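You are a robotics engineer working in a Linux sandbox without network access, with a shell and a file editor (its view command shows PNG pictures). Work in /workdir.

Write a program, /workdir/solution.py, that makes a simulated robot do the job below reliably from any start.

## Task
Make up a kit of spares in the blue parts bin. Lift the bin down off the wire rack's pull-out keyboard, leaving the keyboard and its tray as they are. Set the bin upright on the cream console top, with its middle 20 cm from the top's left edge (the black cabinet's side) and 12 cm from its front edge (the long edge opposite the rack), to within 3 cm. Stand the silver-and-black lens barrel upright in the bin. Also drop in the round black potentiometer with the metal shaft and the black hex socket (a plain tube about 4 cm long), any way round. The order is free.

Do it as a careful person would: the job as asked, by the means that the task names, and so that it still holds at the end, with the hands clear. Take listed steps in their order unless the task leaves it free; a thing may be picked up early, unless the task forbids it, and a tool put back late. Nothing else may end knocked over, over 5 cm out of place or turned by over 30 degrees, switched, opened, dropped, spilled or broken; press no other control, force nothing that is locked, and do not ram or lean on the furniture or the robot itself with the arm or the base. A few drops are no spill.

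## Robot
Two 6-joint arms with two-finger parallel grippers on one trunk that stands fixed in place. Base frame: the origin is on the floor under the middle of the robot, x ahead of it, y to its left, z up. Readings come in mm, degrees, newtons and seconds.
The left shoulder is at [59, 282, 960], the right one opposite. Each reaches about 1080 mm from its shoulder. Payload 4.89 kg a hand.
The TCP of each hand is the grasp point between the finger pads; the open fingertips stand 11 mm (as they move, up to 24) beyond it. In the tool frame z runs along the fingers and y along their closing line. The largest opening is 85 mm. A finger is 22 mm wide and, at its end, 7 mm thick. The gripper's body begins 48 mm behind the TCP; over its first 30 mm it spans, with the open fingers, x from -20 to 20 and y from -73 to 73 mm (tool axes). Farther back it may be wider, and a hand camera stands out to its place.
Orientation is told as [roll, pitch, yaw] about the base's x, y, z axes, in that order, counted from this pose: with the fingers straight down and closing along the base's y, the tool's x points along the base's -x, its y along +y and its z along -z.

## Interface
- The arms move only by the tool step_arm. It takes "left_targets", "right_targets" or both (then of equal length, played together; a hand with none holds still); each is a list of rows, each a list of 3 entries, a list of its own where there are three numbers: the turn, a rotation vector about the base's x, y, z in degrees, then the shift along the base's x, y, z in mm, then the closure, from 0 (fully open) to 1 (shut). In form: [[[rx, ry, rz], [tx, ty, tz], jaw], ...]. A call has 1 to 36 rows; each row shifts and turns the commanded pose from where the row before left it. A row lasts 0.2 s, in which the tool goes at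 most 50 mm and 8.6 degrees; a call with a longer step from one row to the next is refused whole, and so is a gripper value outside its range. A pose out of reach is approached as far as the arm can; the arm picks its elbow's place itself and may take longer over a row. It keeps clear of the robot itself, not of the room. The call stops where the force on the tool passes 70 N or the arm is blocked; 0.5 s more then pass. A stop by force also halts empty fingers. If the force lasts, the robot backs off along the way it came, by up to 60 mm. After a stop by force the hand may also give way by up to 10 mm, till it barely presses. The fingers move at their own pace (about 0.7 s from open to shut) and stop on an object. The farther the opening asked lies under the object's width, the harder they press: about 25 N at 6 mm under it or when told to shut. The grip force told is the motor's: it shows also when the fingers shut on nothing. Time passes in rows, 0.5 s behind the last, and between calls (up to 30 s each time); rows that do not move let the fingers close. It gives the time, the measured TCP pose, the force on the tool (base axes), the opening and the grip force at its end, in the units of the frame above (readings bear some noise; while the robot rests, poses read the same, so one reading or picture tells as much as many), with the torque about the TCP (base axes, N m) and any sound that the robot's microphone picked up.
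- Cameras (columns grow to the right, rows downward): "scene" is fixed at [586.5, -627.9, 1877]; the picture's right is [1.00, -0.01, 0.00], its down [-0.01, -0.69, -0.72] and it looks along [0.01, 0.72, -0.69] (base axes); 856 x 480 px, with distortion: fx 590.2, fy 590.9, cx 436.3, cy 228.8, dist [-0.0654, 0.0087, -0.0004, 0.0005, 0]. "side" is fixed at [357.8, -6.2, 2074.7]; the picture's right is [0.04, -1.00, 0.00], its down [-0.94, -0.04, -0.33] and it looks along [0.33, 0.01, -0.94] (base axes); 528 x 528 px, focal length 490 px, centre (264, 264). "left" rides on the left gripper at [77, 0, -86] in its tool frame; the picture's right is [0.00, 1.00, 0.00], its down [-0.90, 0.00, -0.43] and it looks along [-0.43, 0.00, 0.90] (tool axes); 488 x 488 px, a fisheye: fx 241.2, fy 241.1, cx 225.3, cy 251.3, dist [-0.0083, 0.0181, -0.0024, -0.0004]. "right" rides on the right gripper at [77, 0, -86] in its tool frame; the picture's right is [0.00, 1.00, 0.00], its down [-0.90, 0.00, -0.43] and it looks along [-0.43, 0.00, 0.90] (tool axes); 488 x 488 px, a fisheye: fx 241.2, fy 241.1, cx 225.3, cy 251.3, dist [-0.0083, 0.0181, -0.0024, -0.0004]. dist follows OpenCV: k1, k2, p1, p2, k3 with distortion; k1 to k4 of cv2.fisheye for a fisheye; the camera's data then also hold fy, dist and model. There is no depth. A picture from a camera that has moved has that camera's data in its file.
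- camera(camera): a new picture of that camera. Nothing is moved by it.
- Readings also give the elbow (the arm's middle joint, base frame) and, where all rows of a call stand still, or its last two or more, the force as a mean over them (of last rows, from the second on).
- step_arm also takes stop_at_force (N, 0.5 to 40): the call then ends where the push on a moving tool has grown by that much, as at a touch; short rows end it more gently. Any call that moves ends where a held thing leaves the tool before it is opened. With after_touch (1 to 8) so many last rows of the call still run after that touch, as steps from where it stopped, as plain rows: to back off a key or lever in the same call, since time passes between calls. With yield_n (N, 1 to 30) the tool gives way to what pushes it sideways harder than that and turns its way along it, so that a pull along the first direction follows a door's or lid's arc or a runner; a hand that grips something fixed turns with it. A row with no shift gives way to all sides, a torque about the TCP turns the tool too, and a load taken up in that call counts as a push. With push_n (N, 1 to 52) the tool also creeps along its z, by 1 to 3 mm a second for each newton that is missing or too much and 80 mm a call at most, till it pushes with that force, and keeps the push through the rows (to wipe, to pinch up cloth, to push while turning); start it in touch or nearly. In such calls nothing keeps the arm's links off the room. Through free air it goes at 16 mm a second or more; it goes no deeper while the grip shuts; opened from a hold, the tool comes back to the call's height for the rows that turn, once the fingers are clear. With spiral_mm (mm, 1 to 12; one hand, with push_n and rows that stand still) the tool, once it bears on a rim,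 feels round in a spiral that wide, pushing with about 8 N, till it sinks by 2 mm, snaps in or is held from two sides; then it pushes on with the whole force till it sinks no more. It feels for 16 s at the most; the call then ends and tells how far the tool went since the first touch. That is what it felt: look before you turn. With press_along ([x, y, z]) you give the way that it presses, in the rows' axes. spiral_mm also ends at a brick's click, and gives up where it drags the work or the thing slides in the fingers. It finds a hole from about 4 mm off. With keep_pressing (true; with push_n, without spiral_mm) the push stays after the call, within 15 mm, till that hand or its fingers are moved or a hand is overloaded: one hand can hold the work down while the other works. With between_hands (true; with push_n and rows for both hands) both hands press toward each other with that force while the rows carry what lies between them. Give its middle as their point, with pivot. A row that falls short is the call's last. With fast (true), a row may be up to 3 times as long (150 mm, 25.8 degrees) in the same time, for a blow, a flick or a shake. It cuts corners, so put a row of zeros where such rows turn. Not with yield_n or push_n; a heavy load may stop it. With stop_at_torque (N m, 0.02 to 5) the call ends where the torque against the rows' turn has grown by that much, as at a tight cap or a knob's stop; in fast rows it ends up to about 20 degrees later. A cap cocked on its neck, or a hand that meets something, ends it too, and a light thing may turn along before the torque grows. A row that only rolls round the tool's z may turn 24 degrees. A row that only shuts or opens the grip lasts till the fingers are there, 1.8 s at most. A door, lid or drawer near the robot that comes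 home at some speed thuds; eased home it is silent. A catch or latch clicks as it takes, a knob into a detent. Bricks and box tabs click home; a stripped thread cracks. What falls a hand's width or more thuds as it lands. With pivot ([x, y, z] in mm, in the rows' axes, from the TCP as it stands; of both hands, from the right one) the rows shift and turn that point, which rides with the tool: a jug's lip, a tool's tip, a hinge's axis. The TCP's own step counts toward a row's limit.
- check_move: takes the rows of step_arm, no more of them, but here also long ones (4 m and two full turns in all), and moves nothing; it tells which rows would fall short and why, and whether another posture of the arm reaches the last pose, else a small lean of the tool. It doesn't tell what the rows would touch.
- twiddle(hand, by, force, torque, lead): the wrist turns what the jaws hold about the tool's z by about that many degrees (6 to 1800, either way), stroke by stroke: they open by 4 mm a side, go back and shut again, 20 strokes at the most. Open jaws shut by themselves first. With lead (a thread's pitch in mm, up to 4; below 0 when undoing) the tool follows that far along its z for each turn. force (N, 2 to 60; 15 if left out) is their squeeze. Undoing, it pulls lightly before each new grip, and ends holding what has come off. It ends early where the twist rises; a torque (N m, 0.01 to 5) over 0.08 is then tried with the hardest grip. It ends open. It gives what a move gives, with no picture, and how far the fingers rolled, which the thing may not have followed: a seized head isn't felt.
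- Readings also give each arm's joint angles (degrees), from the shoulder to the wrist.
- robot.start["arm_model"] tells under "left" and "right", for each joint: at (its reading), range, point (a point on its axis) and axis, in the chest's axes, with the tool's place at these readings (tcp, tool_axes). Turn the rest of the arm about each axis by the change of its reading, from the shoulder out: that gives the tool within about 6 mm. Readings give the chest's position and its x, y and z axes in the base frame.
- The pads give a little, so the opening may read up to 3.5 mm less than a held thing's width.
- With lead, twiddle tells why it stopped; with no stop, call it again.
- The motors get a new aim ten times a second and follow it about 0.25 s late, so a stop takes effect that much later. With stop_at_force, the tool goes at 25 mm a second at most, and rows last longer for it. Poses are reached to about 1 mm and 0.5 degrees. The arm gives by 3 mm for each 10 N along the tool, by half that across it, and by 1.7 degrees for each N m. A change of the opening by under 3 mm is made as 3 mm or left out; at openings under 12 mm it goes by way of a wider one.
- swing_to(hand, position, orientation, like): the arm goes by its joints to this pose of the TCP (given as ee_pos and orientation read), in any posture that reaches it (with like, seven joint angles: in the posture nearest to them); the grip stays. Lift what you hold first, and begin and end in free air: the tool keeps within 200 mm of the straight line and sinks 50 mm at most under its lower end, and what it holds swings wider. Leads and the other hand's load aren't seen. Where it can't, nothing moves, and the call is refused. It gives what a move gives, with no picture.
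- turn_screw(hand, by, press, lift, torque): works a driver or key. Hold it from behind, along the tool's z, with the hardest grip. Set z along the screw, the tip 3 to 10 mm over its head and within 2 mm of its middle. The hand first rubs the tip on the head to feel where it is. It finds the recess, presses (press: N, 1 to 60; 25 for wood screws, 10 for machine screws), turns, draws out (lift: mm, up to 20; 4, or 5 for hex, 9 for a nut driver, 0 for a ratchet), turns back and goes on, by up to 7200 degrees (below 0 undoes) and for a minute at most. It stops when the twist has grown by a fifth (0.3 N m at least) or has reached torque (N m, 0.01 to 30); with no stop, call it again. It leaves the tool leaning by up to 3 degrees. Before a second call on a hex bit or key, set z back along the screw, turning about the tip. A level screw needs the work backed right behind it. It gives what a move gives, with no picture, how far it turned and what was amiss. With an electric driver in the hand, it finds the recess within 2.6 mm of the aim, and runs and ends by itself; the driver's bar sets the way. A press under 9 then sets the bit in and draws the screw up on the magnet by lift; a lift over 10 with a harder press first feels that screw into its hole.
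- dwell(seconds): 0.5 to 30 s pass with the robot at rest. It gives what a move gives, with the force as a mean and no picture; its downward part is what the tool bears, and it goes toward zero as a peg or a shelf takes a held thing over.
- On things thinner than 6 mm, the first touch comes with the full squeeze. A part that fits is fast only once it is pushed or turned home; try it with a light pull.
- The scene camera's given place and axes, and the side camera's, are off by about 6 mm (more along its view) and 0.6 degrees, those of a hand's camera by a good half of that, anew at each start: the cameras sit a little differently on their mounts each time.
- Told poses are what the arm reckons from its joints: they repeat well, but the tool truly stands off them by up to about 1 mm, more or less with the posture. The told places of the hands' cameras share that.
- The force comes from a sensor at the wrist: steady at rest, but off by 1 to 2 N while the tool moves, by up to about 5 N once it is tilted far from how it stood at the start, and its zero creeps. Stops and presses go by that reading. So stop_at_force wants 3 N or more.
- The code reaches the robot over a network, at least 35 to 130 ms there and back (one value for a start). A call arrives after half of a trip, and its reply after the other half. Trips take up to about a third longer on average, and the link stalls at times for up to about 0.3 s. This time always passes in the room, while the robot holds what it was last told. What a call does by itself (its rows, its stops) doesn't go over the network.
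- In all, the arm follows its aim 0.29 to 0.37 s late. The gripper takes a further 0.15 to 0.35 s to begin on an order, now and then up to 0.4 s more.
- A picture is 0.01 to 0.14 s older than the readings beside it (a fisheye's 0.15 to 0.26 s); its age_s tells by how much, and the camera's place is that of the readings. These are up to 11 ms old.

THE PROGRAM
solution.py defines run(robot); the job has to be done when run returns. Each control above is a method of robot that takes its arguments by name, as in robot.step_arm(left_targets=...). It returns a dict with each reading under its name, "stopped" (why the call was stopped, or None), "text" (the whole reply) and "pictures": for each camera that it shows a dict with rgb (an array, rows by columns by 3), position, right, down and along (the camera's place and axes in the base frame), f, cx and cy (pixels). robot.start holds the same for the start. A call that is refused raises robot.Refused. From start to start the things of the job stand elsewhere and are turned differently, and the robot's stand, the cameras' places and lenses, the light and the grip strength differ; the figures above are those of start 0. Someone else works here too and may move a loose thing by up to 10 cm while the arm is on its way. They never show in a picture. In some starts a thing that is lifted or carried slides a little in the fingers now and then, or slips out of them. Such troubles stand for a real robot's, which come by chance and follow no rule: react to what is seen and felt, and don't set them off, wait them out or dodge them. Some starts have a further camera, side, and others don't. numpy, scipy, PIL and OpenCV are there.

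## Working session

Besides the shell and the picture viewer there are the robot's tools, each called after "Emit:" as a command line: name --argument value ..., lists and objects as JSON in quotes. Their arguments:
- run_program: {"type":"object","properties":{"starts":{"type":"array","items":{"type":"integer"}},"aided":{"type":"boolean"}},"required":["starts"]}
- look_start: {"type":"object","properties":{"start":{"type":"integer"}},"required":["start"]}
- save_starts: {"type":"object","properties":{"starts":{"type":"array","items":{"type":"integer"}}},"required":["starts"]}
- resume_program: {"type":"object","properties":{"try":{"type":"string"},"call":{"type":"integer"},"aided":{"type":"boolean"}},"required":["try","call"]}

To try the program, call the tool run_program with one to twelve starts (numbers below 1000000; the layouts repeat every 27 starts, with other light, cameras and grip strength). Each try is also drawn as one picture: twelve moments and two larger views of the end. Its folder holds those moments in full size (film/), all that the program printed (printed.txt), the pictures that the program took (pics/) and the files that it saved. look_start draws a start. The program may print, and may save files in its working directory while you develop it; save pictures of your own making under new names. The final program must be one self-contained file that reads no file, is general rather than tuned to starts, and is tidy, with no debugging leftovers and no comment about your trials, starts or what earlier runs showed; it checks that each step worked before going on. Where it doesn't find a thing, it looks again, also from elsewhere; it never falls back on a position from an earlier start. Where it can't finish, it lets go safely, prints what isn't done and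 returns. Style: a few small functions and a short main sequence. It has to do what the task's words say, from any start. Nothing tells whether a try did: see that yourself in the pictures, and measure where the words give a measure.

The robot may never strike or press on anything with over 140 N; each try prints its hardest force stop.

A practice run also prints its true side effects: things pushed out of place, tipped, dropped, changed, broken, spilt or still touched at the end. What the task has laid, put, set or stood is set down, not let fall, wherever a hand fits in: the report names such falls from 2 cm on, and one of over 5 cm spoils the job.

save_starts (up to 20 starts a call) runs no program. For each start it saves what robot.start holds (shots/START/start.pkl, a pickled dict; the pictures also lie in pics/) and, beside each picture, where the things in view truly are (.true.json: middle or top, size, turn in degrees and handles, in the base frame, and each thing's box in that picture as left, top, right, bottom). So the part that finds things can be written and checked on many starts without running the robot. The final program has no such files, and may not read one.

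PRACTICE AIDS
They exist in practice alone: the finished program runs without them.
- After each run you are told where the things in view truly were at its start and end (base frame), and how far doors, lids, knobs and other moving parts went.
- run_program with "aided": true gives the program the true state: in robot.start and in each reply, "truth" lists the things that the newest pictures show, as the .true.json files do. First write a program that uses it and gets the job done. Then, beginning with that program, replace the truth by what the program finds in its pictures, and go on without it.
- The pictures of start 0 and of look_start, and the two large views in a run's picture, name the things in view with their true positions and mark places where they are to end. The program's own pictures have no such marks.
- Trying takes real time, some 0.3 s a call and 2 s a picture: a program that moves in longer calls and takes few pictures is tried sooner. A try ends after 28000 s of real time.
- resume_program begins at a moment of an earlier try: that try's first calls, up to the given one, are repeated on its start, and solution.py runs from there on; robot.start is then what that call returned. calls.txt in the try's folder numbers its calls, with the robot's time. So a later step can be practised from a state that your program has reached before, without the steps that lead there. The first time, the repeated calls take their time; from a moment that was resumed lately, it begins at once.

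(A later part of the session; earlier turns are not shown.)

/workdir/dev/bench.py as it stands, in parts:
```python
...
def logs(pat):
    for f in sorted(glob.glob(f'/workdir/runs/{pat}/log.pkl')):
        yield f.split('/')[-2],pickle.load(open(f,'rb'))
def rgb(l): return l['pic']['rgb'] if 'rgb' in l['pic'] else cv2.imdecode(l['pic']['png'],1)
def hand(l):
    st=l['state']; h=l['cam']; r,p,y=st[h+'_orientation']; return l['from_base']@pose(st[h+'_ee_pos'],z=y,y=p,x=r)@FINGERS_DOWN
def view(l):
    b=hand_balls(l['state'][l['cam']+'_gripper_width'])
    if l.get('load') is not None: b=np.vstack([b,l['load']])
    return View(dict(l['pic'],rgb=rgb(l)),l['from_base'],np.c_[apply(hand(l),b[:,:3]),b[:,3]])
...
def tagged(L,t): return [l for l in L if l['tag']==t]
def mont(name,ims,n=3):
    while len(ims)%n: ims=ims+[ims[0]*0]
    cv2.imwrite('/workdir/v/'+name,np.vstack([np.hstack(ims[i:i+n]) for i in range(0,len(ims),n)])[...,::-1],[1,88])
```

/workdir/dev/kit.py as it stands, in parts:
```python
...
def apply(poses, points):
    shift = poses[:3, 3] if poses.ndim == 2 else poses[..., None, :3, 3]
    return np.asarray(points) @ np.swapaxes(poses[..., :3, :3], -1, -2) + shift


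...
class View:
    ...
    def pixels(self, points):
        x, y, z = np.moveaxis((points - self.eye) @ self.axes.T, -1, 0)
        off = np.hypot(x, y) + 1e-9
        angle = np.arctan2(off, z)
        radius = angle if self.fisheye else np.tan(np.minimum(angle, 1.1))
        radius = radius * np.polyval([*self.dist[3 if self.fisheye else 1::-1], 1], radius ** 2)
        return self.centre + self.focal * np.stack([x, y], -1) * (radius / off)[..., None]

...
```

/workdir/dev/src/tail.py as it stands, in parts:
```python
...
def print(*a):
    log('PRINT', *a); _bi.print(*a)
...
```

Emit:
run_program --starts '[41,42,43,44,45,46,47,48,49,50,51,52]' --aided true

```text
start 41: the program ran to its end; ended at 435 s after 202 calls; force stops 0; side effects: none; picture: runs/008_start41/film.png
truly, at the start (base frame, mm): parts bin top [860.0, 153.0, 1240.0], turned -45.0 degrees; console top top [651.0, 85.0, 920.0], turned -45.0 degrees; focus lens middle [605.0, -59.0, 943.0], turned 156.0 degrees; ten turn potentiometer middle [914.0, -37.0, 931.0], turned -70.0 degrees; hex socket middle [864.0, -38.0, 927.0], turned 80.0 degrees; tape measure middle [782.0, -80.0, 958.0], turned -45.0 degrees; record sheet middle [778.0, -96.0, 920.0], its own corners [[669.0, -95.0, 920.0], [768.0, -205.0, 920.0], [887.0, -98.0, 920.0], [788.0, 12.0, 921.0]], 100% lying open
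truly, at the end (base frame, mm): parts bin top [551.0, 118.0, 924.0], turned -45.0 degrees; console top top [651.0, 85.0, 920.0], turned -45.0 degrees; focus lens middle [605.0, -59.0, 943.0], turned 156.0 degrees; ten turn potentiometer middle [558.0, 120.0, 935.0], turned -140.0 degrees; hex socket middle [602.0, 112.0, 931.0], turned 11.0 degrees; right cabinet door middle [555.0, 800.0, 1331.0], turned to 0.0 degrees (shut 0.0, open 96.0); cabinet handle middle [410.0, 893.0, 1266.0], turned to -0.0 degrees (shut 0.0, open 80.0)
truly, parts that move: right cabinet door turns from 0 (shut) to 96 (open) degrees: 0 at the start, 0 to 0 on the way, 0 at the end; cabinet handle turns from 0 (shut) to 80 (open) degrees: -0 at the start, -0 to -0 on the way, -0 at the end; tray keyboard space key slides from 0 (shut) to 3 (open) mm: -0 at the start, -0 to -0 on the way, -0 at the end; fuse case lid turns from 0 (shut) to 160 (open) degrees: -0 at the start, -0 to -0 on the way, -0 at the end; keyboard tray slides from 0 (shut) to 200 (open) mm: 200 at the start, 200 to 200 on the way, 200 at the end; tray keyboard escape key slides from 0 (shut) to 3 (open) mm: -0 at the start, -0 to -0 on the way, -0 at the end; tip box lid turns from 0 (shut) to 150 (open) degrees: -0 at the start, -0 to -0 on the way, -0 at the end; tweezer leg turns from 0 (shut) to 4 (open) degrees: -0 at the start, -0 to -0 on the way, -0 at the end
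Looking again: the lens is not where it was.
Not seen in place: the lens.

start 42: the program ran to its end; ended at 305 s after 165 calls; force stops 0; side effects: none; picture: runs/008_start42/film.png
truly, at the start (base frame, mm): parts bin top [860.0, 82.0, 1240.0], turned -45.0 degrees; console top top [651.0, 14.0, 920.0], turned -45.0 degrees; focus lens middle [658.0, 148.0, 943.0], turned 158.0 degrees; ten turn potentiometer middle [914.0, -108.0, 931.0], turned -70.0 degrees; hex socket middle [864.0, -109.0, 927.0], turned 80.0 degrees; tape measure middle [782.0, -151.0, 958.0], turned -45.0 degrees; record sheet middle [778.0, -167.0, 920.0], its own corners [[669.0, -165.0, 920.0], [768.0, -275.0, 920.0], [887.0, -168.0, 920.0], [788.0, -58.0, 921.0]], 100% lying open
truly, at the end (base frame, mm): parts bin top [542.0, 56.0, 924.0], turned -45.0 degrees; console top top [651.0, 14.0, 920.0], turned -45.0 degrees; focus lens middle [510.0, 83.0, 947.0], turned -159.0 degrees; ten turn potentiometer middle [517.0, 33.0, 936.0], turned 110.0 degrees; hex socket middle [593.0, 48.0, 931.0], turned 10.0 degrees; right cabinet door middle [555.0, 730.0, 1331.0], turned to 0.0 degrees (shut 0.0, open 96.0); cabinet handle middle [410.0, 822.0, 1266.0], turned to -0.0 degrees (shut 0.0, open 80.0)
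truly, parts that move: right cabinet door turns from 0 (shut) to 96 (open) degrees: 0 at the start, 0 to 0 on the way, 0 at the end; cabinet handle turns from 0 (shut) to 80 (open) degrees: -0 at the start, -0 to -0 on the way, -0 at the end; tray keyboard space key slides from 0 (shut) to 3 (open) mm: -0 at the start, -0 to 0.3 on the way, -0 at the end; fuse case lid turns from 0 (shut) to 160 (open) degrees: -0 at the start, -0 to -0 on the way, -0 at the end; keyboard tray slides from 0 (shut) to 200 (open) mm: 200 at the start, 200 to 200 on the way, 200 at the end; tray keyboard escape key slides from 0 (shut) to 3 (open) mm: -0 at the start, -0 to -0 on the way, -0 at the end; tip box lid turns from 0 (shut) to 150 (open) degrees: -0 at the start, -0 to -0 on the way, -0 at the end; tweezer leg turns from 0 (shut) to 4 (open) degrees: -0 at the start, -0 to -0 on the way, -0 at the end
Not seen in place: the potentiometer.

start 43: the program ran to its end; ended at 1304 s after 510 calls; force stops 0; side effects: none; picture: runs/008_start43/film.png
truly, at the start (base frame, mm): parts bin top [861.0, 84.0, 1240.0], turned -45.0 degrees; console top top [651.0, 14.0, 920.0], turned -45.0 degrees; focus lens middle [645.0, 110.0, 943.0], turned 34.0 degrees; ten turn potentiometer middle [914.0, -108.0, 931.0], turned -70.0 degrees; hex socket middle [864.0, -109.0, 927.0], turned 80.0 degrees; tape measure middle [782.0, -151.0, 958.0], turned -45.0 degrees; record sheet middle [778.0, -167.0, 920.0], its own corners [[669.0, -165.0, 920.0], [768.0, -275.0, 920.0], [887.0, -168.0, 920.0], [788.0, -58.0, 921.0]], 100% lying open
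truly, at the end (base frame, mm): parts bin top [540.0, 46.0, 924.0], turned -45.0 degrees; console top top [651.0, 14.0, 920.0], turned -45.0 degrees; focus lens middle [645.0, 110.0, 943.0], turned 34.0 degrees; ten turn potentiometer middle [914.0, -108.0, 931.0], turned -70.0 degrees; hex socket middle [864.0, -109.0, 927.0], turned 80.0 degrees; probe needle middle [852.0, 0.0, 925.0], turned -110.0 degrees; probe needle case lid middle [875.0, -13.0, 938.0], turned to -0.0 degrees (shut 0.0, open 160.0); probe needle middle [861.0, -7.0, 925.0], turned -107.0 degrees; tip box lid middle [806.0, 60.0, 938.0], turned to -0.0 degrees (shut 0.0, open 150.0); probe needle middle [871.0, -14.0, 925.0], turned -104.0 degrees; probe needle case middle [875.0, -13.0, 928.0], turned -45.0 degrees; fuse case lid middle [735.0, 35.0, 932.0], turned to -0.0 degrees (shut 0.0, open 160.0); blue tip box middle [807.0, 60.0, 928.0], turned -45.0 degrees; micro fuse middle [719.0, 14.0, 927.0], turned -107.0 degrees; fuse case middle [735.0, 35.0, 925.0], turned -45.0 degrees; micro fuse middle [723.0, 27.0, 927.0], turned -107.0 degrees
truly, parts that move: right cabinet door turns from 0 (shut) to 96 (open) degrees: 0 at the start, 0 to 0 on the way, 0 at the end; cabinet handle turns from 0 (shut) to 80 (open) degrees: -0 at the start, -0 to -0 on the way, -0 at the end; tray keyboard space key slides from 0 (shut) to 3 (open) mm: -0 at the start, -0 to -0 on the way, -0 at the end; fuse case lid turns from 0 (shut) to 160 (open) degrees: -0 at the start, -0 to -0 on the way, -0 at the end; keyboard tray slides from 0 (shut) to 200 (open) mm: 200 at the start, 200 to 200 on the way, 200 at the end; tip box lid turns from 0 (shut) to 150 (open) degrees: -0 at the start, -0 to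 -0 on the way, -0 at the end; tray keyboard escape key slides from 0 (shut) to 3 (open) mm: -0 at the start, -0 to -0 on the way, -0 at the end; probe needle case lid turns from 0 (shut) to 160 (open) degrees: -0 at the start, -0 to -0 on the way, -0 at the end
Looking again: the potentiometer is not where it was.
Looking again: the socket is not where it was.
Looking again: the potentiometer is not where it was.
Looking again: the potentiometer is not where it was.
Looking again: the lens is not where it was.
Looking again: the lens is not where it was.
Looking again: the lens is not where it was.
Looking again: the potentiometer is not where it was.
Looking again: the potentiometer is not where it was.
Looking again: the potentiometer is not where it was.
Looking again: the lens is not where it was.
Looking again: the lens is not where it was.
Looking again: the right arm has no clear way.
Looking again: the right arm has no clear way.
Looking again: the right arm has no clear way.
Looking again: the right arm has no clear way.
Looking again: the right arm has no clear way.
Looking again: the right arm has no clear way.
Not seen in place: the potentiometer, the lens.

start 44: the program ran to its end; ended at 414 s after 169 calls; force stops 0; side effects: none; picture: runs/008_start44/film.png
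truly, at the start (base frame, mm): parts bin top [823.0, 115.0, 1240.0], turned -46.0 degrees; console top top [615.0, 49.0, 920.0], turned -45.0 degrees; focus lens middle [587.0, -134.0, 943.0], turned 121.0 degrees; ten turn potentiometer middle [879.0, -73.0, 931.0], turned -70.0 degrees; hex socket middle [829.0, -74.0, 927.0], turned 80.0 degrees; tape measure middle [747.0, -116.0, 958.0], turned -45.0 degrees; record sheet middle [742.0, -132.0, 920.0], its own corners [[634.0, -130.0, 920.0], [733.0, -240.0, 920.0], [851.0, -133.0, 920.0], [752.0, -23.0, 921.0]], 100% lying open; gauge bar middle [833.0, -235.0, 922.0], turned -125.0 degrees
truly, at the end (base frame, mm): parts bin top [514.0, 79.0, 924.0], turned -45.0 degrees; console top top [615.0, 49.0, 920.0], turned -45.0 degrees; focus lens middle [587.0, -134.0, 943.0], turned 121.0 degrees; ten turn potentiometer middle [887.0, -71.0, 932.0], turned -73.0 degrees; hex socket middle [829.0, -74.0, 927.0], turned 80.0 degrees; right cabinet door middle [520.0, 765.0, 1331.0], turned to 0.0 degrees (shut 0.0, open 96.0); cabinet handle middle [375.0, 858.0, 1266.0], turned to -0.0 degrees (shut 0.0, open 80.0); tray keyboard escape key middle [754.0, 297.0, 1237.0], slid to -0.0 (shut 0.0, open 3.0); monitor menu button middle [807.0, 373.0, 1372.0], slid to -0.0 (shut 0.0, open 2.0)
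truly, parts that move: right cabinet door turns from 0 (shut) to 96 (open) degrees: 0 at the start, 0 to 0 on the way, 0 at the end; cabinet handle turns from 0 (shut) to 80 (open) degrees: -0 at the start, -0 to -0 on the way, -0 at the end; tray keyboard escape key slides from 0 (shut) to 3 (open) mm: -0 at the start, -0 to -0 on the way, -0 at the end; monitor menu button slides from 0 (shut) to 2 (open) mm: -0 at the start, -0 to -0 on the way, -0 at the end; tray keyboard space key slides from 0 (shut) to 3 (open) mm: -0 at the start, -0 to -0 on the way, -0 at the end; fuse case lid turns from 0 (shut) to 160 (open) degrees: -0 at the start, -0 to -0 on the way, -0 at the end; keyboard tray slides from 0 (shut) to 200 (open) mm: 200 at the start, 198.2 to 200 on the way, 198.2 at the end; tip box lid turns from 0 (shut) to 150 (open) degrees: -0 at the start, -0 to -0 on the way, -0 at the end
Looking again: the bin is not where it was.
Looking again: the lens is not where it was.
Not seen in place: the socket, the potentiometer, the lens.

start 45: the program ran to its end; ended at 831 s after 452 calls; force stops 0; side effects: none; picture: runs/008_start45/film.png
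truly, at the start (base frame, mm): parts bin top [825.0, 118.0, 1240.0], turned -45.0 degrees; console top top [615.0, 49.0, 920.0], turned -45.0 degrees; focus lens middle [582.0, -120.0, 943.0], turned -89.0 degrees; ten turn potentiometer middle [879.0, -73.0, 931.0], turned -70.0 degrees; hex socket middle [829.0, -74.0, 927.0], turned 80.0 degrees; tray keyboard escape key middle [753.0, 296.0, 1237.0], slid to -0.0 (shut 0.0, open 3.0); tray keyboard space key middle [775.0, 130.0, 1229.0], slid to -0.0 (shut 0.0, open 3.0); monitor menu button middle [807.0, 373.0, 1372.0], slid to -0.0 (shut 0.0, open 2.0); monitor minus button middle [825.0, 355.0, 1372.0], slid to -0.0 (shut 0.0, open 2.0); monitor plus button middle [842.0, 338.0, 1372.0], slid to -0.0 (shut 0.0, open 2.0); keyboard tray middle [824.0, 89.0, 1195.0], slid to 200.0 (shut 0.0, open 200.0); monitor size button middle [860.0, 320.0, 1372.0], slid to -0.0 (shut 0.0, open 2.0); tray keyboard middle [855.0, 111.0, 1217.0], turned -45.0 degrees; steel tweezers middle [751.0, 289.0, 923.0], turned -45.0 degrees; tweezer leg middle [751.0, 296.0, 923.0], turned to -0.0 degrees (shut 0.0, open 4.0); monitor okay button middle [879.0, 301.0, 1372.0], slid to -0.0 (shut 0.0, open 2.0)
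truly, at the end (base frame, mm): parts bin top [509.0, 85.0, 924.0], turned -45.0 degrees; console top top [615.0, 49.0, 920.0], turned -45.0 degrees; focus lens middle [582.0, -120.0, 943.0], turned -89.0 degrees; ten turn potentiometer middle [519.0, 88.0, 935.0], turned -131.0 degrees; hex socket middle [566.0, 75.0, 931.0], turned 11.0 degrees; right cabinet door middle [520.0, 765.0, 1331.0], turned to 0.0 degrees (shut 0.0, open 96.0); cabinet handle middle [375.0, 858.0, 1266.0], turned to -0.0 degrees (shut 0.0, open 80.0); tray keyboard escape key middle [753.0, 296.0, 1237.0], slid to -0.0 (shut 0.0, open 3.0); monitor menu button middle [807.0, 373.0, 1372.0], slid to -0.0 (shut 0.0, open 2.0)
truly, parts that move: tray keyboard escape key slides from 0 (shut) to 3 (open) mm: -0 at the start, -0 to -0 on the way, -0 at the end; tray keyboard space key slides from 0 (shut) to 3 (open) mm: -0 at the start, -0 to -0 on the way, -0 at the end; monitor menu button slides from 0 (shut) to 2 (open) mm: -0 at the start, -0 to -0 on the way, -0 at the end; monitor minus button slides from 0 (shut) to 2 (open) mm: -0 at the start, -0 to -0 on the way, -0 at the end; monitor plus button slides from 0 (shut) to 2 (open) mm: -0 at the start, -0 to -0 on the way, -0 at the end; keyboard tray slides from 0 (shut) to 200 (open) mm: 200 at the start, 200 to 200 on the way, 200 at the end; monitor size button slides from 0 (shut) to 2 (open) mm: -0 at the start, -0 to -0 on the way, -0 at the end; tweezer leg turns from 0 (shut) to 4 (open) degrees: -0 at the start, -0 to -0 on the way, -0 at the end
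Looking again: the potentiometer is not where it was.
Looking again: the potentiometer is not where it was.
Looking again: the lens is not where it was.
Looking again: the lens is not where it was.
Looking again: the lens is not where it was.
Looking again: the lens is not where it was.
Looking again: the lens is not where it was.
Looking again: the lens is not where it was.
Not seen in place: the lens.

start 46: the program ran to its end; ended at 443 s after 206 calls; force stops 0; side effects: none; picture: runs/008_start46/film.png
truly, at the start (base frame, mm): parts bin top [790.0, 83.0, 1240.0], turned -45.0 degrees; console top top [580.0, 14.0, 920.0], turned -45.0 degrees; focus lens middle [604.0, -226.0, 943.0], turned -119.0 degrees; ten turn potentiometer middle [844.0, -108.0, 931.0], turned -70.0 degrees; hex socket middle [794.0, -109.0, 927.0], turned 80.0 degrees; tray keyboard escape key middle [718.0, 261.0, 1237.0], slid to -0.0 (shut 0.0, open 3.0); tray keyboard space key middle [740.0, 95.0, 1229.0], slid to -0.0 (shut 0.0, open 3.0); monitor menu button middle [772.0, 337.0, 1372.0], slid to -0.0 (shut 0.0, open 2.0); monitor minus button middle [789.0, 320.0, 1372.0], slid to -0.0 (shut 0.0, open 2.0); monitor plus button middle [807.0, 302.0, 1372.0], slid to -0.0 (shut 0.0, open 2.0); keyboard tray middle [789.0, 54.0, 1195.0], slid to 200.0 (shut 0.0, open 200.0); steel tweezers middle [716.0, 254.0, 923.0], turned -45.0 degrees; tape measure middle [712.0, -151.0, 958.0], turned -45.0 degrees; tweezer leg middle [716.0, 261.0, 923.0], turned to -0.0 degrees (shut 0.0, open 4.0); tray keyboard middle [820.0, 76.0, 1217.0], turned -45.0 degrees; black spudger middle [729.0, 276.0, 922.0], turned -34.0 degrees
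truly, at the end (base frame, mm): parts bin top [474.0, 47.0, 924.0], turned -45.0 degrees; console top top [580.0, 14.0, 920.0], turned -45.0 degrees; focus lens middle [604.0, -226.0, 943.0], turned -119.0 degrees; ten turn potentiometer middle [847.0, -197.0, 932.0], turned 68.0 degrees; hex socket middle [510.0, 64.0, 931.0], turned 51.0 degrees; right cabinet door middle [484.0, 730.0, 1331.0], turned to 0.0 degrees (shut 0.0, open 96.0); cabinet handle middle [340.0, 822.0, 1266.0], turned to -0.0 degrees (shut 0.0, open 80.0); monitor menu button middle [772.0, 337.0, 1372.0], slid to -0.0 (shut 0.0, open 2.0); tray keyboard escape key middle [718.0, 261.0, 1237.0], slid to -0.0 (shut 0.0, open 3.0); monitor minus button middle [789.0, 320.0, 1372.0], slid to -0.0 (shut 0.0, open 2.0)
truly, parts that move: tray keyboard escape key slides from 0 (shut) to 3 (open) mm: -0 at the start, -0 to -0 on the way, -0 at the end; tray keyboard space key slides from 0 (shut) to 3 (open) mm: -0 at the start, -0 to -0 on the way, -0 at the end; monitor menu button slides from 0 (shut) to 2 (open) mm: -0 at the start, -0 to -0 on the way, -0 at the end; monitor minus button slides from 0 (shut) to 2 (open) mm: -0 at the start, -0 to -0 on the way, -0 at the end; monitor plus button slides from 0 (shut) to 2 (open) mm: -0 at the start, -0 to -0 on the way, -0 at the end; keyboard tray slides from 0 (shut) to 200 (open) mm: 200 at the start, 199.5 to 200 on the way, 199.5 at the end; tweezer leg turns from 0 (shut) to 4 (open) degrees: -0 at the start, -0 to -0 on the way, -0 at the end; right cabinet door turns from 0 (shut) to 96 (open) degrees: 0 at the start, 0 to 0 on the way, 0 at the end
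Looking again: the potentiometer slipped out.
Looking again: the bin is not where it was.
Looking again: the potentiometer slipped out.
Not seen in place: the potentiometer, the lens.

start 47: the program ran to its end; ended at 299 s after 151 calls; force stops 0; side effects: none; picture: runs/008_start47/film.png
truly, at the start (base frame, mm): parts bin top [896.0, 119.0, 1240.0], turned -45.0 degrees; console top top [686.0, 49.0, 920.0], turned -45.0 degrees; focus lens middle [732.0, 162.0, 943.0], turned -145.0 degrees; ten turn potentiometer middle [950.0, -73.0, 931.0], turned -70.0 degrees; hex socket middle [900.0, -74.0, 927.0], turned 80.0 degrees; tape measure middle [818.0, -116.0, 958.0], turned -45.0 degrees
truly, at the end (base frame, mm): parts bin top [584.0, 81.0, 924.0], turned -45.0 degrees; console top top [686.0, 49.0, 920.0], turned -45.0 degrees; focus lens middle [559.0, 109.0, 947.0], turned -125.0 degrees; ten turn potentiometer middle [593.0, 24.0, 936.0], turned 118.0 degrees; hex socket middle [641.0, 73.0, 931.0], turned 11.0 degrees; right cabinet door middle [591.0, 765.0, 1331.0], turned to 0.0 degrees (shut 0.0, open 96.0); cabinet handle middle [446.0, 858.0, 1266.0], turned to -0.0 degrees (shut 0.0, open 80.0)
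truly, parts that move: right cabinet door turns from 0 (shut) to 96 (open) degrees: 0 at the start, 0 to 0 on the way, 0 at the end; cabinet handle turns from 0 (shut) to 80 (open) degrees: -0 at the start, -0 to -0 on the way, -0 at the end; tray keyboard space key slides from 0 (shut) to 3 (open) mm: -0 at the start, -0 to -0 on the way, -0 at the end; fuse case lid turns from 0 (shut) to 160 (open) degrees: -0 at the start, -0 to -0 on the way, -0 at the end; keyboard tray slides from 0 (shut) to 200 (open) mm: 200 at the start, 200 to 200 on the way, 200 at the end; tip box lid turns from 0 (shut) to 150 (open) degrees: -0 at the start, -0 to -0 on the way, -0 at the end; tray keyboard escape key slides from 0 (shut) to 3 (open) mm: -0 at the start, -0 to -0 on the way, -0 at the end; tape hook slides from 0 (shut) to 280 (open) mm: 0 at the start, 0 to 0 on the way, 0 at the end
The kit is made up.

start 48: the program ran to its end; ended at 640 s after 261 calls; force stops 0; side effects: none; picture: runs/008_start48/film.png
truly, at the start (base frame, mm): parts bin top [790.0, 153.0, 1240.0], turned -45.0 degrees; console top top [580.0, 85.0, 920.0], turned -45.0 degrees; focus lens middle [590.0, -136.0, 943.0], turned -121.0 degrees; ten turn potentiometer middle [844.0, -37.0, 931.0], turned -70.0 degrees; hex socket middle [794.0, -38.0, 927.0], turned 80.0 degrees; tape measure middle [712.0, -80.0, 958.0], turned -45.0 degrees; record sheet middle [707.0, -96.0, 920.0], its own corners [[598.0, -95.0, 920.0], [697.0, -205.0, 920.0], [816.0, -98.0, 920.0], [717.0, 12.0, 921.0]], 100% lying open; gauge bar middle [797.0, -200.0, 922.0], turned -125.0 degrees
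truly, at the end (base frame, mm): parts bin top [790.0, 153.0, 1240.0], turned -45.0 degrees; console top top [580.0, 85.0, 920.0], turned -45.0 degrees; focus lens middle [590.0, -136.0, 943.0], turned -121.0 degrees; ten turn potentiometer middle [844.0, -37.0, 931.0], turned -70.0 degrees; hex socket middle [794.0, -38.0, 927.0], turned 80.0 degrees; right cabinet door middle [484.0, 800.0, 1331.0], turned to 0.0 degrees (shut 0.0, open 96.0); tray keyboard escape key middle [718.0, 331.0, 1237.0], slid to -0.0 (shut 0.0, open 3.0); monitor menu button middle [772.0, 408.0, 1372.0], slid to -0.0 (shut 0.0, open 2.0); monitor minus button middle [789.0, 391.0, 1372.0], slid to -0.0 (shut 0.0, open 2.0); cabinet handle middle [340.0, 893.0, 1266.0], turned to -0.0 degrees (shut 0.0, open 80.0); monitor plus button middle [807.0, 373.0, 1372.0], slid to -0.0 (shut 0.0, open 2.0)
truly, parts that move: right cabinet door turns from 0 (shut) to 96 (open) degrees: 0 at the start, 0 to 0 on the way, 0 at the end; tray keyboard escape key slides from 0 (shut) to 3 (open) mm: -0 at the start, -0 to -0 on the way, -0 at the end; monitor menu button slides from 0 (shut) to 2 (open) mm: -0 at the start, -0 to -0 on the way, -0 at the end; monitor minus button slides from 0 (shut) to 2 (open) mm: -0 at the start, -0 to -0 on the way, -0 at the end; cabinet handle turns from 0 (shut) to 80 (open) degrees: -0 at the start, -0 to -0 on the way, -0 at the end; monitor plus button slides from 0 (shut) to 2 (open) mm: -0 at the start, -0 to -0 on the way, -0 at the end; tray keyboard space key slides from 0 (shut) to 3 (open) mm: -0 at the start, -0 to -0 on the way, -0 at the end; fuse case lid turns from 0 (shut) to 160 (open) degrees: -0 at the start, -0 to -0 on the way, -0 at the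 end
Looking again: the bin is not where it was.
Looking again: the bin is not where it was.
Looking again: the bin is not where it was.
Looking again: the bin is not where it was.
Looking again: the bin is not where it was.
Looking again: the bin is not where it was.
Not seen in place: the bin, the socket, the potentiometer, the lens.

start 49: the program ran to its end; ended at 342 s after 164 calls; force stops 0; side effects: none; picture: runs/008_start49/film.png
truly, at the start (base frame, mm): parts bin top [790.0, 83.0, 1240.0], turned -45.0 degrees; console top top [580.0, 14.0, 920.0], turned -45.0 degrees; focus lens middle [554.0, -116.0, 943.0], turned 6.0 degrees; ten turn potentiometer middle [844.0, -108.0, 931.0], turned -70.0 degrees; hex socket middle [794.0, -109.0, 927.0], turned 80.0 degrees
truly, at the end (base frame, mm): parts bin top [476.0, 51.0, 924.0], turned -44.0 degrees; console top top [580.0, 14.0, 920.0], turned -45.0 degrees; focus lens middle [554.0, -116.0, 943.0], turned 6.0 degrees; ten turn potentiometer middle [455.0, 31.0, 935.0], turned 110.0 degrees; hex socket middle [525.0, 46.0, 931.0], turned 41.0 degrees; right cabinet door middle [484.0, 730.0, 1331.0], turned to 0.0 degrees (shut 0.0, open 96.0); cabinet handle middle [340.0, 822.0, 1266.0], turned to -0.0 degrees (shut 0.0, open 80.0); monitor menu button middle [772.0, 337.0, 1372.0], slid to -0.0 (shut 0.0, open 2.0); tray keyboard escape key middle [718.0, 261.0, 1237.0], slid to -0.0 (shut 0.0, open 3.0); monitor minus button middle [789.0, 320.0, 1372.0], slid to -0.0 (shut 0.0, open 2.0)
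truly, parts that move: right cabinet door turns from 0 (shut) to 96 (open) degrees: 0 at the start, 0 to 0 on the way, 0 at the end; cabinet handle turns from 0 (shut) to 80 (open) degrees: -0 at the start, -0 to -0 on the way, -0 at the end; monitor menu button slides from 0 (shut) to 2 (open) mm: -0 at the start, -0 to -0 on the way, -0 at the end; tray keyboard escape key slides from 0 (shut) to 3 (open) mm: -0 at the start, -0 to -0 on the way, -0 at the end; monitor minus button slides from 0 (shut) to 2 (open) mm: -0 at the start, -0 to -0 on the way, -0 at the end; fuse case lid turns from 0 (shut) to 160 (open) degrees: -0 at the start, -0 to -0 on the way, -0 at the end; tray keyboard space key slides from 0 (shut) to 3 (open) mm: -0 at the start, -0 to -0 on the way, -0 at the end; keyboard tray slides from 0 (shut) to 200 (open) mm: 200 at the start, 200 to 200 on the way, 200 at the end
Not seen in place: the lens.

start 50: the program ran to its end; ended at 256 s after 140 calls; force stops 0; side effects: none; picture: runs/008_start50/film.png
truly, at the start (base frame, mm): parts bin top [789.0, 82.0, 1240.0], turned -45.0 degrees; console top top [580.0, 14.0, 920.0], turned -45.0 degrees; focus lens middle [620.0, 124.0, 943.0], turned 106.0 degrees; ten turn potentiometer middle [844.0, -108.0, 931.0], turned -70.0 degrees; hex socket middle [794.0, -109.0, 927.0], turned 80.0 degrees; tape measure middle [712.0, -151.0, 958.0], turned -45.0 degrees; record sheet middle [707.0, -167.0, 920.0], its own corners [[598.0, -165.0, 920.0], [697.0, -275.0, 920.0], [816.0, -168.0, 920.0], [717.0, -58.0, 921.0]], 100% lying open; gauge bar middle [797.0, -270.0, 922.0], turned -125.0 degrees; keyboard tray middle [789.0, 54.0, 1195.0], slid to 200.0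 (shut 0.0, open 200.0); tray keyboard space key middle [740.0, 95.0, 1229.0], slid to -0.0 (shut 0.0, open 3.0); steel straightedge middle [835.0, -279.0, 923.0], turned -125.0 degrees
truly, at the end (base frame, mm): parts bin top [474.0, 51.0, 924.0], turned -45.0 degrees; console top top [580.0, 14.0, 920.0], turned -45.0 degrees; focus lens middle [444.0, 80.0, 947.0], turned 139.0 degrees; ten turn potentiometer middle [452.0, 31.0, 935.0], turned 10.0 degrees; hex socket middle [527.0, 46.0, 931.0], turned 11.0 degrees; right cabinet door middle [484.0, 730.0, 1331.0], turned to 0.0 degrees (shut 0.0, open 96.0); cabinet handle middle [340.0, 822.0, 1266.0], turned to -0.0 degrees (shut 0.0, open 80.0); monitor menu button middle [772.0, 337.0, 1372.0], slid to -0.0 (shut 0.0, open 2.0); tray keyboard escape key middle [718.0, 261.0, 1237.0], slid to -0.0 (shut 0.0, open 3.0); monitor minus button middle [789.0, 320.0, 1372.0], slid to -0.0 (shut 0.0, open 2.0)
truly, parts that move: keyboard tray slides from 0 (shut) to 200 (open) mm: 200 at the start, 200 to 200 on the way, 200 at the end; tray keyboard space key slides from 0 (shut) to 3 (open) mm: -0 at the start, -0 to -0 on the way, -0 at the end; right cabinet door turns from 0 (shut) to 96 (open) degrees: 0 at the start, 0 to 0 on the way, 0 at the end; cabinet handle turns from 0 (shut) to 80 (open) degrees: -0 at the start, -0 to -0 on the way, -0 at the end; monitor menu button slides from 0 (shut) to 2 (open) mm: -0 at the start, -0 to -0 on the way, -0 at the end; tray keyboard escape key slides from 0 (shut) to 3 (open) mm: -0 at the start, -0 to -0 on the way, -0 at the end; monitor minus button slides from 0 (shut) to 2 (open) mm: -0 at the start, -0 to -0 on the way, -0 at the end; fuse case lid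 turns from 0 (shut) to 160 (open) degrees: -0 at the start, -0 to -0 on the way, -0 at the end
The kit is made up.

start 51: the program ran to its end; ended at 519 s after 246 calls; force stops 0; side effects: none; picture: runs/008_start51/film.png
truly, at the start (base frame, mm): parts bin top [825.0, 118.0, 1240.0], turned -45.0 degrees; console top top [615.0, 49.0, 920.0], turned -45.0 degrees; focus lens middle [552.0, -62.0, 943.0], turned -121.0 degrees; ten turn potentiometer middle [879.0, -73.0, 931.0], turned -70.0 degrees; hex socket middle [829.0, -74.0, 927.0], turned 80.0 degrees; tape measure middle [747.0, -116.0, 958.0], turned -45.0 degrees; record sheet middle [742.0, -132.0, 920.0], its own corners [[634.0, -130.0, 920.0], [733.0, -240.0, 920.0], [851.0, -133.0, 920.0], [752.0, -23.0, 921.0]], 100% lying open; gauge bar middle [833.0, -235.0, 922.0], turned -125.0 degrees
truly, at the end (base frame, mm): parts bin top [515.0, 87.0, 924.0], turned -45.0 degrees; console top top [615.0, 49.0, 920.0], turned -45.0 degrees; focus lens middle [552.0, -62.0, 943.0], turned -121.0 degrees; ten turn potentiometer middle [497.0, 64.0, 935.0], turned 112.0 degrees; hex socket middle [566.0, 81.0, 931.0], turned 22.0 degrees; right cabinet door middle [520.0, 765.0, 1331.0], turned to 0.0 degrees (shut 0.0, open 96.0); cabinet handle middle [375.0, 858.0, 1266.0], turned to -0.0 degrees (shut 0.0, open 80.0); tray keyboard escape key middle [753.0, 296.0, 1237.0], slid to -0.0 (shut 0.0, open 3.0); monitor menu button middle [807.0, 373.0, 1372.0], slid to -0.0 (shut 0.0, open 2.0)
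truly, parts that move: right cabinet door turns from 0 (shut) to 96 (open) degrees: 0 at the start, 0 to 0 on the way, 0 at the end; cabinet handle turns from 0 (shut) to 80 (open) degrees: -0 at the start, -0 to -0 on the way, -0 at the end; tray keyboard escape key slides from 0 (shut) to 3 (open) mm: -0 at the start, -0 to -0 on the way, -0 at the end; monitor menu button slides from 0 (shut) to 2 (open) mm: -0 at the start, -0 to -0 on the way, -0 at the end; tray keyboard space key slides from 0 (shut) to 3 (open) mm: -0 at the start, -0 to -0 on the way, -0 at the end; fuse case lid turns from 0 (shut) to 160 (open) degrees: -0 at the start, -0 to -0 on the way, -0 at the end; keyboard tray slides from 0 (shut) to 200 (open) mm: 200 at the start, 200 to 200 on the way, 200 at the end; tip box lid turns from 0 (shut) to 150 (open) degrees: -0 at the start, -0 to -0 on the way, -0 at the end
Looking again: the lens is not where it was.
Looking again: the lens is not where it was.
Looking again: the lens is not where it was.
Looking again: the lens is not where it was.
Looking again: the lens is not where it was.
Looking again: the lens is not where it was.
Not seen in place: the lens.

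start 52: the program ran to its end; ended at 369 s after 175 calls; force stops 0; side effects: none; picture: runs/008_start52/film.png
truly, at the start (base frame, mm): parts bin top [861.0, 154.0, 1240.0], turned -45.0 degrees; console top top [651.0, 85.0, 920.0], turned -45.0 degrees; focus lens middle [641.0, -82.0, 943.0], turned 107.0 degrees; ten turn potentiometer middle [914.0, -37.0, 931.0], turned -70.0 degrees; hex socket middle [864.0, -38.0, 927.0], turned 80.0 degrees; tape measure middle [782.0, -80.0, 958.0], turned -45.0 degrees; record sheet middle [778.0, -96.0, 920.0], its own corners [[669.0, -95.0, 920.0], [768.0, -205.0, 920.0], [887.0, -98.0, 920.0], [788.0, 12.0, 921.0]], 100% lying open
truly, at the end (base frame, mm): parts bin top [551.0, 119.0, 924.0], turned -45.0 degrees; console top top [651.0, 85.0, 920.0], turned -45.0 degrees; focus lens middle [641.0, -82.0, 943.0], turned 107.0 degrees; ten turn potentiometer middle [543.0, 116.0, 936.0], turned -151.0 degrees; hex socket middle [596.0, 112.0, 931.0], turned 3.0 degrees; right cabinet door middle [555.0, 800.0, 1331.0], turned to 0.0 degrees (shut 0.0, open 96.0)
truly, parts that move: right cabinet door turns from 0 (shut) to 96 (open) degrees: 0 at the start, 0 to 0 on the way, 0 at the end; cabinet handle turns from 0 (shut) to 80 (open) degrees: -0 at the start, -0 to -0 on the way, -0 at the end; tray keyboard space key slides from 0 (shut) to 3 (open) mm: -0 at the start, -0 to -0 on the way, -0 at the end; fuse case lid turns from 0 (shut) to 160 (open) degrees: -0 at the start, -0 to -0 on the way, -0 at the end; keyboard tray slides from 0 (shut) to 200 (open) mm: 200 at the start, 200 to 200 on the way, 200 at the end; tip box lid turns from 0 (shut) to 150 (open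) degrees: -0 at the start, -0 to -0 on the way, -0 at the end; tray keyboard escape key slides from 0 (shut) to 3 (open) mm: -0 at the start, -0 to -0 on the way, -0 at the end; tweezer leg turns from 0 (shut) to 4 (open) degrees: -0 at the start, -0 to -0 on the way, -0 at the end
Not seen in place: the lens.
```

```bash
cd /workdir/runs; for s in 43 44 46; do echo "== $s"; grep -v -e 'top score' -e 'top fit' -e lowering 008_start$s/out.txt | sed -e 's/cpu [0-9]*//' -e 's/  */ /g' -e 's/\.\([] ]\)/\1/g' | cut -c1-150 | head -$([ $s = 43 ] && echo 22 || echo 42); done; grep -h 'console err' 008*/out.txt | tr -s ' ' | cut -d' ' -f5-8 | tr '\n' ';'; grep TRUTH 008*/out.txt | cut -c10- | tr -s ' '
```

```text
== 43
 8 console err [-3.9 5.7] 0.2 yaw -45.0
 59 survey 1 bin [398 371 342] e7 soc NONE pot [574 269 12]L e11 len [400 292 18]L e184 
 59 plan bin left cost 6.0 op 36 head -0 z [0.5, 0.05, -0.86] room 5 goal [200 120 30] room 34 
 100 track bin [0.8 2.5 6.1] err [ 4.6 -1.8 2.2]
 107 shut w 2.7 at [398 300 360] F [1.5, 0.2, 0.9]
 122 stop left [201 46 48] w 2.7 F [1.3, -0.9, 1.3] 
 180 survey 2 bin [199 116 26] e6 soc NONE pot [574 269 12]L e11 len NONE 
 180 plan potentiometer right cost 12.2 op 45.0 head -223 z [-0.36, 0.34, -0.87] room 12 goal [199 116 16] room 11 
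 218 score 0.29
 218 PRINT Looking again: the potentiometer is not where it was.
 242 survey 3 bin [199 116 25] e6 soc [752 204 8]L e222 pot [574 270 12]L e11 len [405 268 18]L e184 
 242 plan socket right cost 37.0 op 37.0 head 54 z [0.55, 0.68, -0.49] room -3 goal [259 146 12] room 2 
 260 score 0.0
 260 PRINT Looking again: the socket is not where it was.
 312 survey 4 bin [199 116 26] e6 soc NONE pot [574 269 12]L e11 len NONE 
 312 plan potentiometer right cost 12.2 op 45.0 head -223 z [-0.37, 0.34, -0.87] room 11 goal [199 116 16] room 12 
 348 score 0.3
 348 PRINT Looking again: the potentiometer is not where it was.
 402 survey 5 bin [199 117 26] e5 soc NONE pot [574 269 12]L e10 len [399 291 18]L e183 
 402 plan potentiometer right cost 13.0 op 45.0 head -226 z [-0.22, 0.35, -0.91] room 11 goal [239 117 16] room 15 
 437 score 0.32
 437 PRINT Looking again: the potentiometer is not where it was.
== 44
 8 console err [-5.1 0.4] 0.07 yaw -45.0
 60 survey 1 bin [396 363 343] e4 soc NONE pot [570 265 12]L e7 len [407 20 23]S e3 
 60 plan bin right cost 11.0 op 36 head 89 z [0.02, 0.64, -0.77] room 8 goal [200 120 30] room 34 
 90 track bin [-0 -0.6 -1.1] err [ 0.9 -2.2 -4.3]
 95 shut w 2.9 at [298 364 357] F [-0.3, 1.5, 0.9]
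 112 stop right [102 120 41] w 2.9 F [-0.2, 1.4, 2.2] 
 164 survey 2 bin [204 120 23] e7 soc [126 58 20]S e444 pot [571 265 12]L e7 len [407 20 23]S e3 
 164 plan potentiometer right cost 10.0 op 45.0 head -27 z [-0.29, 0.34, -0.89] room 14 goal [244 120 16] room 14 
 193 score 0.39
 193 track potentiometer [-7.8 3.6 0 ] err [-4.6 -2.8 0.5]
 200 shut w 22.9 at [579 258 31] F [-0.2, 1.0, 1.5]
 219 PRINT Looking again: the bin is not where it was.
 238 stop right [579 257 31] w 22.9 F [0.1, 1.2, 1.9] 
 251 TRAY 198.2
 296 survey 3 bin [204 120 23] e7 soc [122 61 8]L e447 pot NONE len [407 20 23]S e3 
 296 plan lens right cost 0.0 op 59.0 head 75 z [0.0, 0.0, -1.0] room 27 goal [164 120 27] room 13 
 324 score 0.04
 324 PRINT Looking again: the lens is not where it was.
 379 survey 4 bin [203 120 23] e7 soc NONE pot NONE len NONE 
 414 PRINT Not seen in place: the socket, the potentiometer, the lens.
== 46
 7 console err [-2 4.7] -0.43 yaw -45.0
 53 survey 1 bin [400 365 344] e5 soc [539 231 8]L e4 pot [574 265 12]L e5 len [486 15 23]S e3 
 53 plan bin right cost 11.0 op 36 head -270 z [-0.0, 0.63, -0.77] room 10 goal [200 120 30] room 34 
 79 track bin [ 1.4 0.5 -0.1] err [ 1.3 -4 -2.4]
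 84 shut w 2.9 at [303 364 359] F [-1.3, 0.9, -1.4]
 100 stop right [102 121 49] w 2.9 F [-0.9, 1.1, -1.7] 
 120 survey 2 bin [200 119 27] e4 soc [539 232 8]L e4 pot [574 265 12]L e6 len [283 173 18]L e255 
 120 plan socket right cost 8.2 op 37.0 head -256 z [-0.07, 0.3, -0.95] room 11 goal [220 149 12] room 12 
 135 score 0.48
 135 track socket [ 2 -2.9 0 ] err [ 2.5 -6.4 0.5]
 141 shut w 16.1 at [542 223 27] F [-1.1, 0.4, 0.2]
 150 track bin [ 1.1 -1 0.4] err [ 1.3 -3 -3.1]
 154 stop right [221 144 33] w 13.9 F [-1.1, 0.5, 0.3] 
 174 survey 3 bin [199 119 27] e4 soc [218 156 12]L e5 pot [574 264 12]L e6 len [416 259 18]L e250 
 174 plan potentiometer right cost 10.0 op 45.0 head -25 z [-0.3, 0.33, -0.89] room 13 goal [200 89 16] room 11 
 193 score 0.42
 193 track potentiometer [-3.9 5 0 ] err [-2.8 -1.4 0.5]
 200 shut w 22.8 at [586 260 31] F [-1.5, -0.5, -1.6]
 202 stop right [594 252 58] w 0.0 F [-2.0, 0.4, -1.1] stopped in row 2 (right hand): the held thing left the tool; the commanded pose is now the meas
 202 PRINT Looking again: the potentiometer slipped out.
 211 TRUTH moved potentiometer [579.3 264.4 12 ] by 9
 225 survey 4 bin [200 119 27] e4 soc [217 156 12]L e5 pot [581 259 12]L e6 len [283 174 18]L e255 
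 225 plan potentiometer right cost 10.0 op 45.0 head -24 z [-0.31, 0.32, -0.89] room 10 goal [200 89 16] room 12 
 247 score 0.41
 247 track potentiometer [-4 4.4 0 ] err [-2.5 -1.5 -0.5]
 254 shut w 22.8 at [594 252 30] F [-2.3, 0.2, -1.2]
 263 PRINT Looking again: the bin is not where it was.
 273 stop right [594 253 31] w 22.3 F [-3.4, 0.3, 0.4] 
 284 TRAY 199.5
 324 survey 5 bin [200 119 27] e4 soc [216 156 12]L e3 pot [584 264 12]L e5 len [184 154 23]S e330 
 324 plan potentiometer right cost 10.0 op 45.0 head -25 z [-0.3, 0.33, -0.89] room 10 goal [160 88 16] room 11 
 349 score 0.41
 349 track potentiometer [-4.8 4.3 0 ] err [-2.8 -0 -0.5]
 356 shut w 22.8 at [595 258 30] F [-1.8, -0.2, -1.2]
 360 stop right [613 239 92] w 0.0 F [-2.1, 0.7, -1.6] stopped in row 4 (right hand): the held thing left the tool; the commanded pose is now the meas
 360 PRINT Looking again: the potentiometer slipped out.
 367 TRUTH moved potentiometer [637.6 209.5 12 ] by 81
 410 survey 6 bin [200 119 26] e5 soc [217 156 12]L e3 pot NONE len NONE 
 443 PRINT Not seen in place: the potentiometer, the lens.
[ 1.1 -3. ];[6.1 6.2] -0.2 yaw;[-3.9 5.7] 0.2 yaw;[-5.1 0.4] 0.07 yaw;[1.2 6.5] 0.17 yaw;[-2. 4.7] -0.43 yaw;[-5.1 -0.9] 0.08 yaw;[-5. -8.8] 0.12 yaw;[1. 0.1] -0.59 yaw;[1.1 1.5] -0.15 yaw;[ 1.8 -6.9] 0.24;[ 4.8 -3.4] 0.16;43/out.txt: 629 TRUTH moved bin [137.4 94.2 30. ] by 65
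46/out.txt: 211 TRUTH moved potentiometer [579.3 264.4 12. ] by 9
46/out.txt: 367 TRUTH moved potentiometer [637.6 209.5 12. ] by 81
```

```bash
cd /workdir/dev; grep -B9 -A7 'TRUTH moved bin' ../runs/008_start43/out.txt | sed -e 's/cpu [0-9]*//' -e 's/  */ /g' -e 's/\.\([] ]\)/\1/g' | cut -c1-130; python3 - <<'E'
from bench import *
ims=[]
for n,L in logs('008_start4[3478]'):
    g=[l for l in tagged(L,'survey1') if l['cam']=='right'][:7]; v=view(g[0]); H=hand(g[0])
    print(n,apply(inv(H),v.eye),v.centre,v.focal,g[0]['state']['right_gripper_width'])
    for im in (rgb(g[0]),np.max([rgb(l) for l in g],0)):
        k=4; x0,y0=70,265; im=cv2.resize(im[y0:y0+100,x0:x0+310],None,fx=k,fy=k,interpolation=cv2.INTER_CUBIC)
        for sg in(1,-1):
            P=np.array(list(product((-11,11),(42.5*sg,49.5*sg),(11,-15)))); q=(v.pixels(apply(H,P))-(x0,y0)+.5)*k-.5
            for a in range(8):
                for b in(1,2,4):
                    if not a&b: cv2.line(im,np.int32(q[a]),np.int32(q[a|b]),(255,0,0),1)
        ims.append(np.hstack([im[:,:420],im[:,-420:]]))
mont('m0.jpg',ims,2)
E
```

```text
 437 PRINT Looking again: the potentiometer is not where it was.
 491 survey 6 bin [199 116 25] e6 soc NONE pot [573 269 12]L e10 len [396 289 18]L e180 
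 491 plan lens right cost 9.0 op 59.0 head -58 z [-0.32, 0.5, -0.81] room 14 goal [179 146 27] room 2 
 533 score 0.0
 533 PRINT Looking again: the lens is not where it was.
 587 survey 7 bin [199 116 25] e7 soc NONE pot [574 269 12]L e11 len [427 184 18]L e211 
 587 plan lens right cost 9.0 op 59.0 head -177 z [0.59, 0.03, -0.81] room 12 goal [179 146 27] room 1 
 622 score 0.0
 622 PRINT Looking again: the lens is not where it was.
 629 TRUTH moved bin [137.4 94.2 30 ] by 65
 678 survey 8 bin [139 91 26] e5 soc NONE pot [574 269 12]L e11 len [229 234 23]S e8 
 678 plan bin left cost 0.0 op 36 head 1 z [-0.01, -0.03, -1.0] room 32 goal [200 120 30] room 35 
 719 track bin [3.3 3.6 2.2] err [ 4.6 0.2 -1.8]
 725 shut w 3.2 at [144 23 47] F [0.3, 1.6, 3.7]
 734 lowering from [200 47 76] w 2.7
 736 stop left [201 47 48] w 2.7 F [-0.5, 1.4, 3.3] 
 800 survey 9 bin [197 117 25] e6 soc NONE pot [574 269 12]L e11 len [402 279 18]L e183 
008_start43 [ 77.3  -1.5 -86.2] [225.3 251.3] [241.2 241.1] 85.2
008_start44 [ 78.    0.3 -86.6] [225.3 251.3] [241.2 241.1] 85.1
008_start47 [ 74.9  -0.4 -86.2] [225.3 251.3] [241.2 241.1] 85.2
008_start48 [ 76.    0.2 -82.8] [225.3 251.3] [241.2 241.1] 85.3
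```

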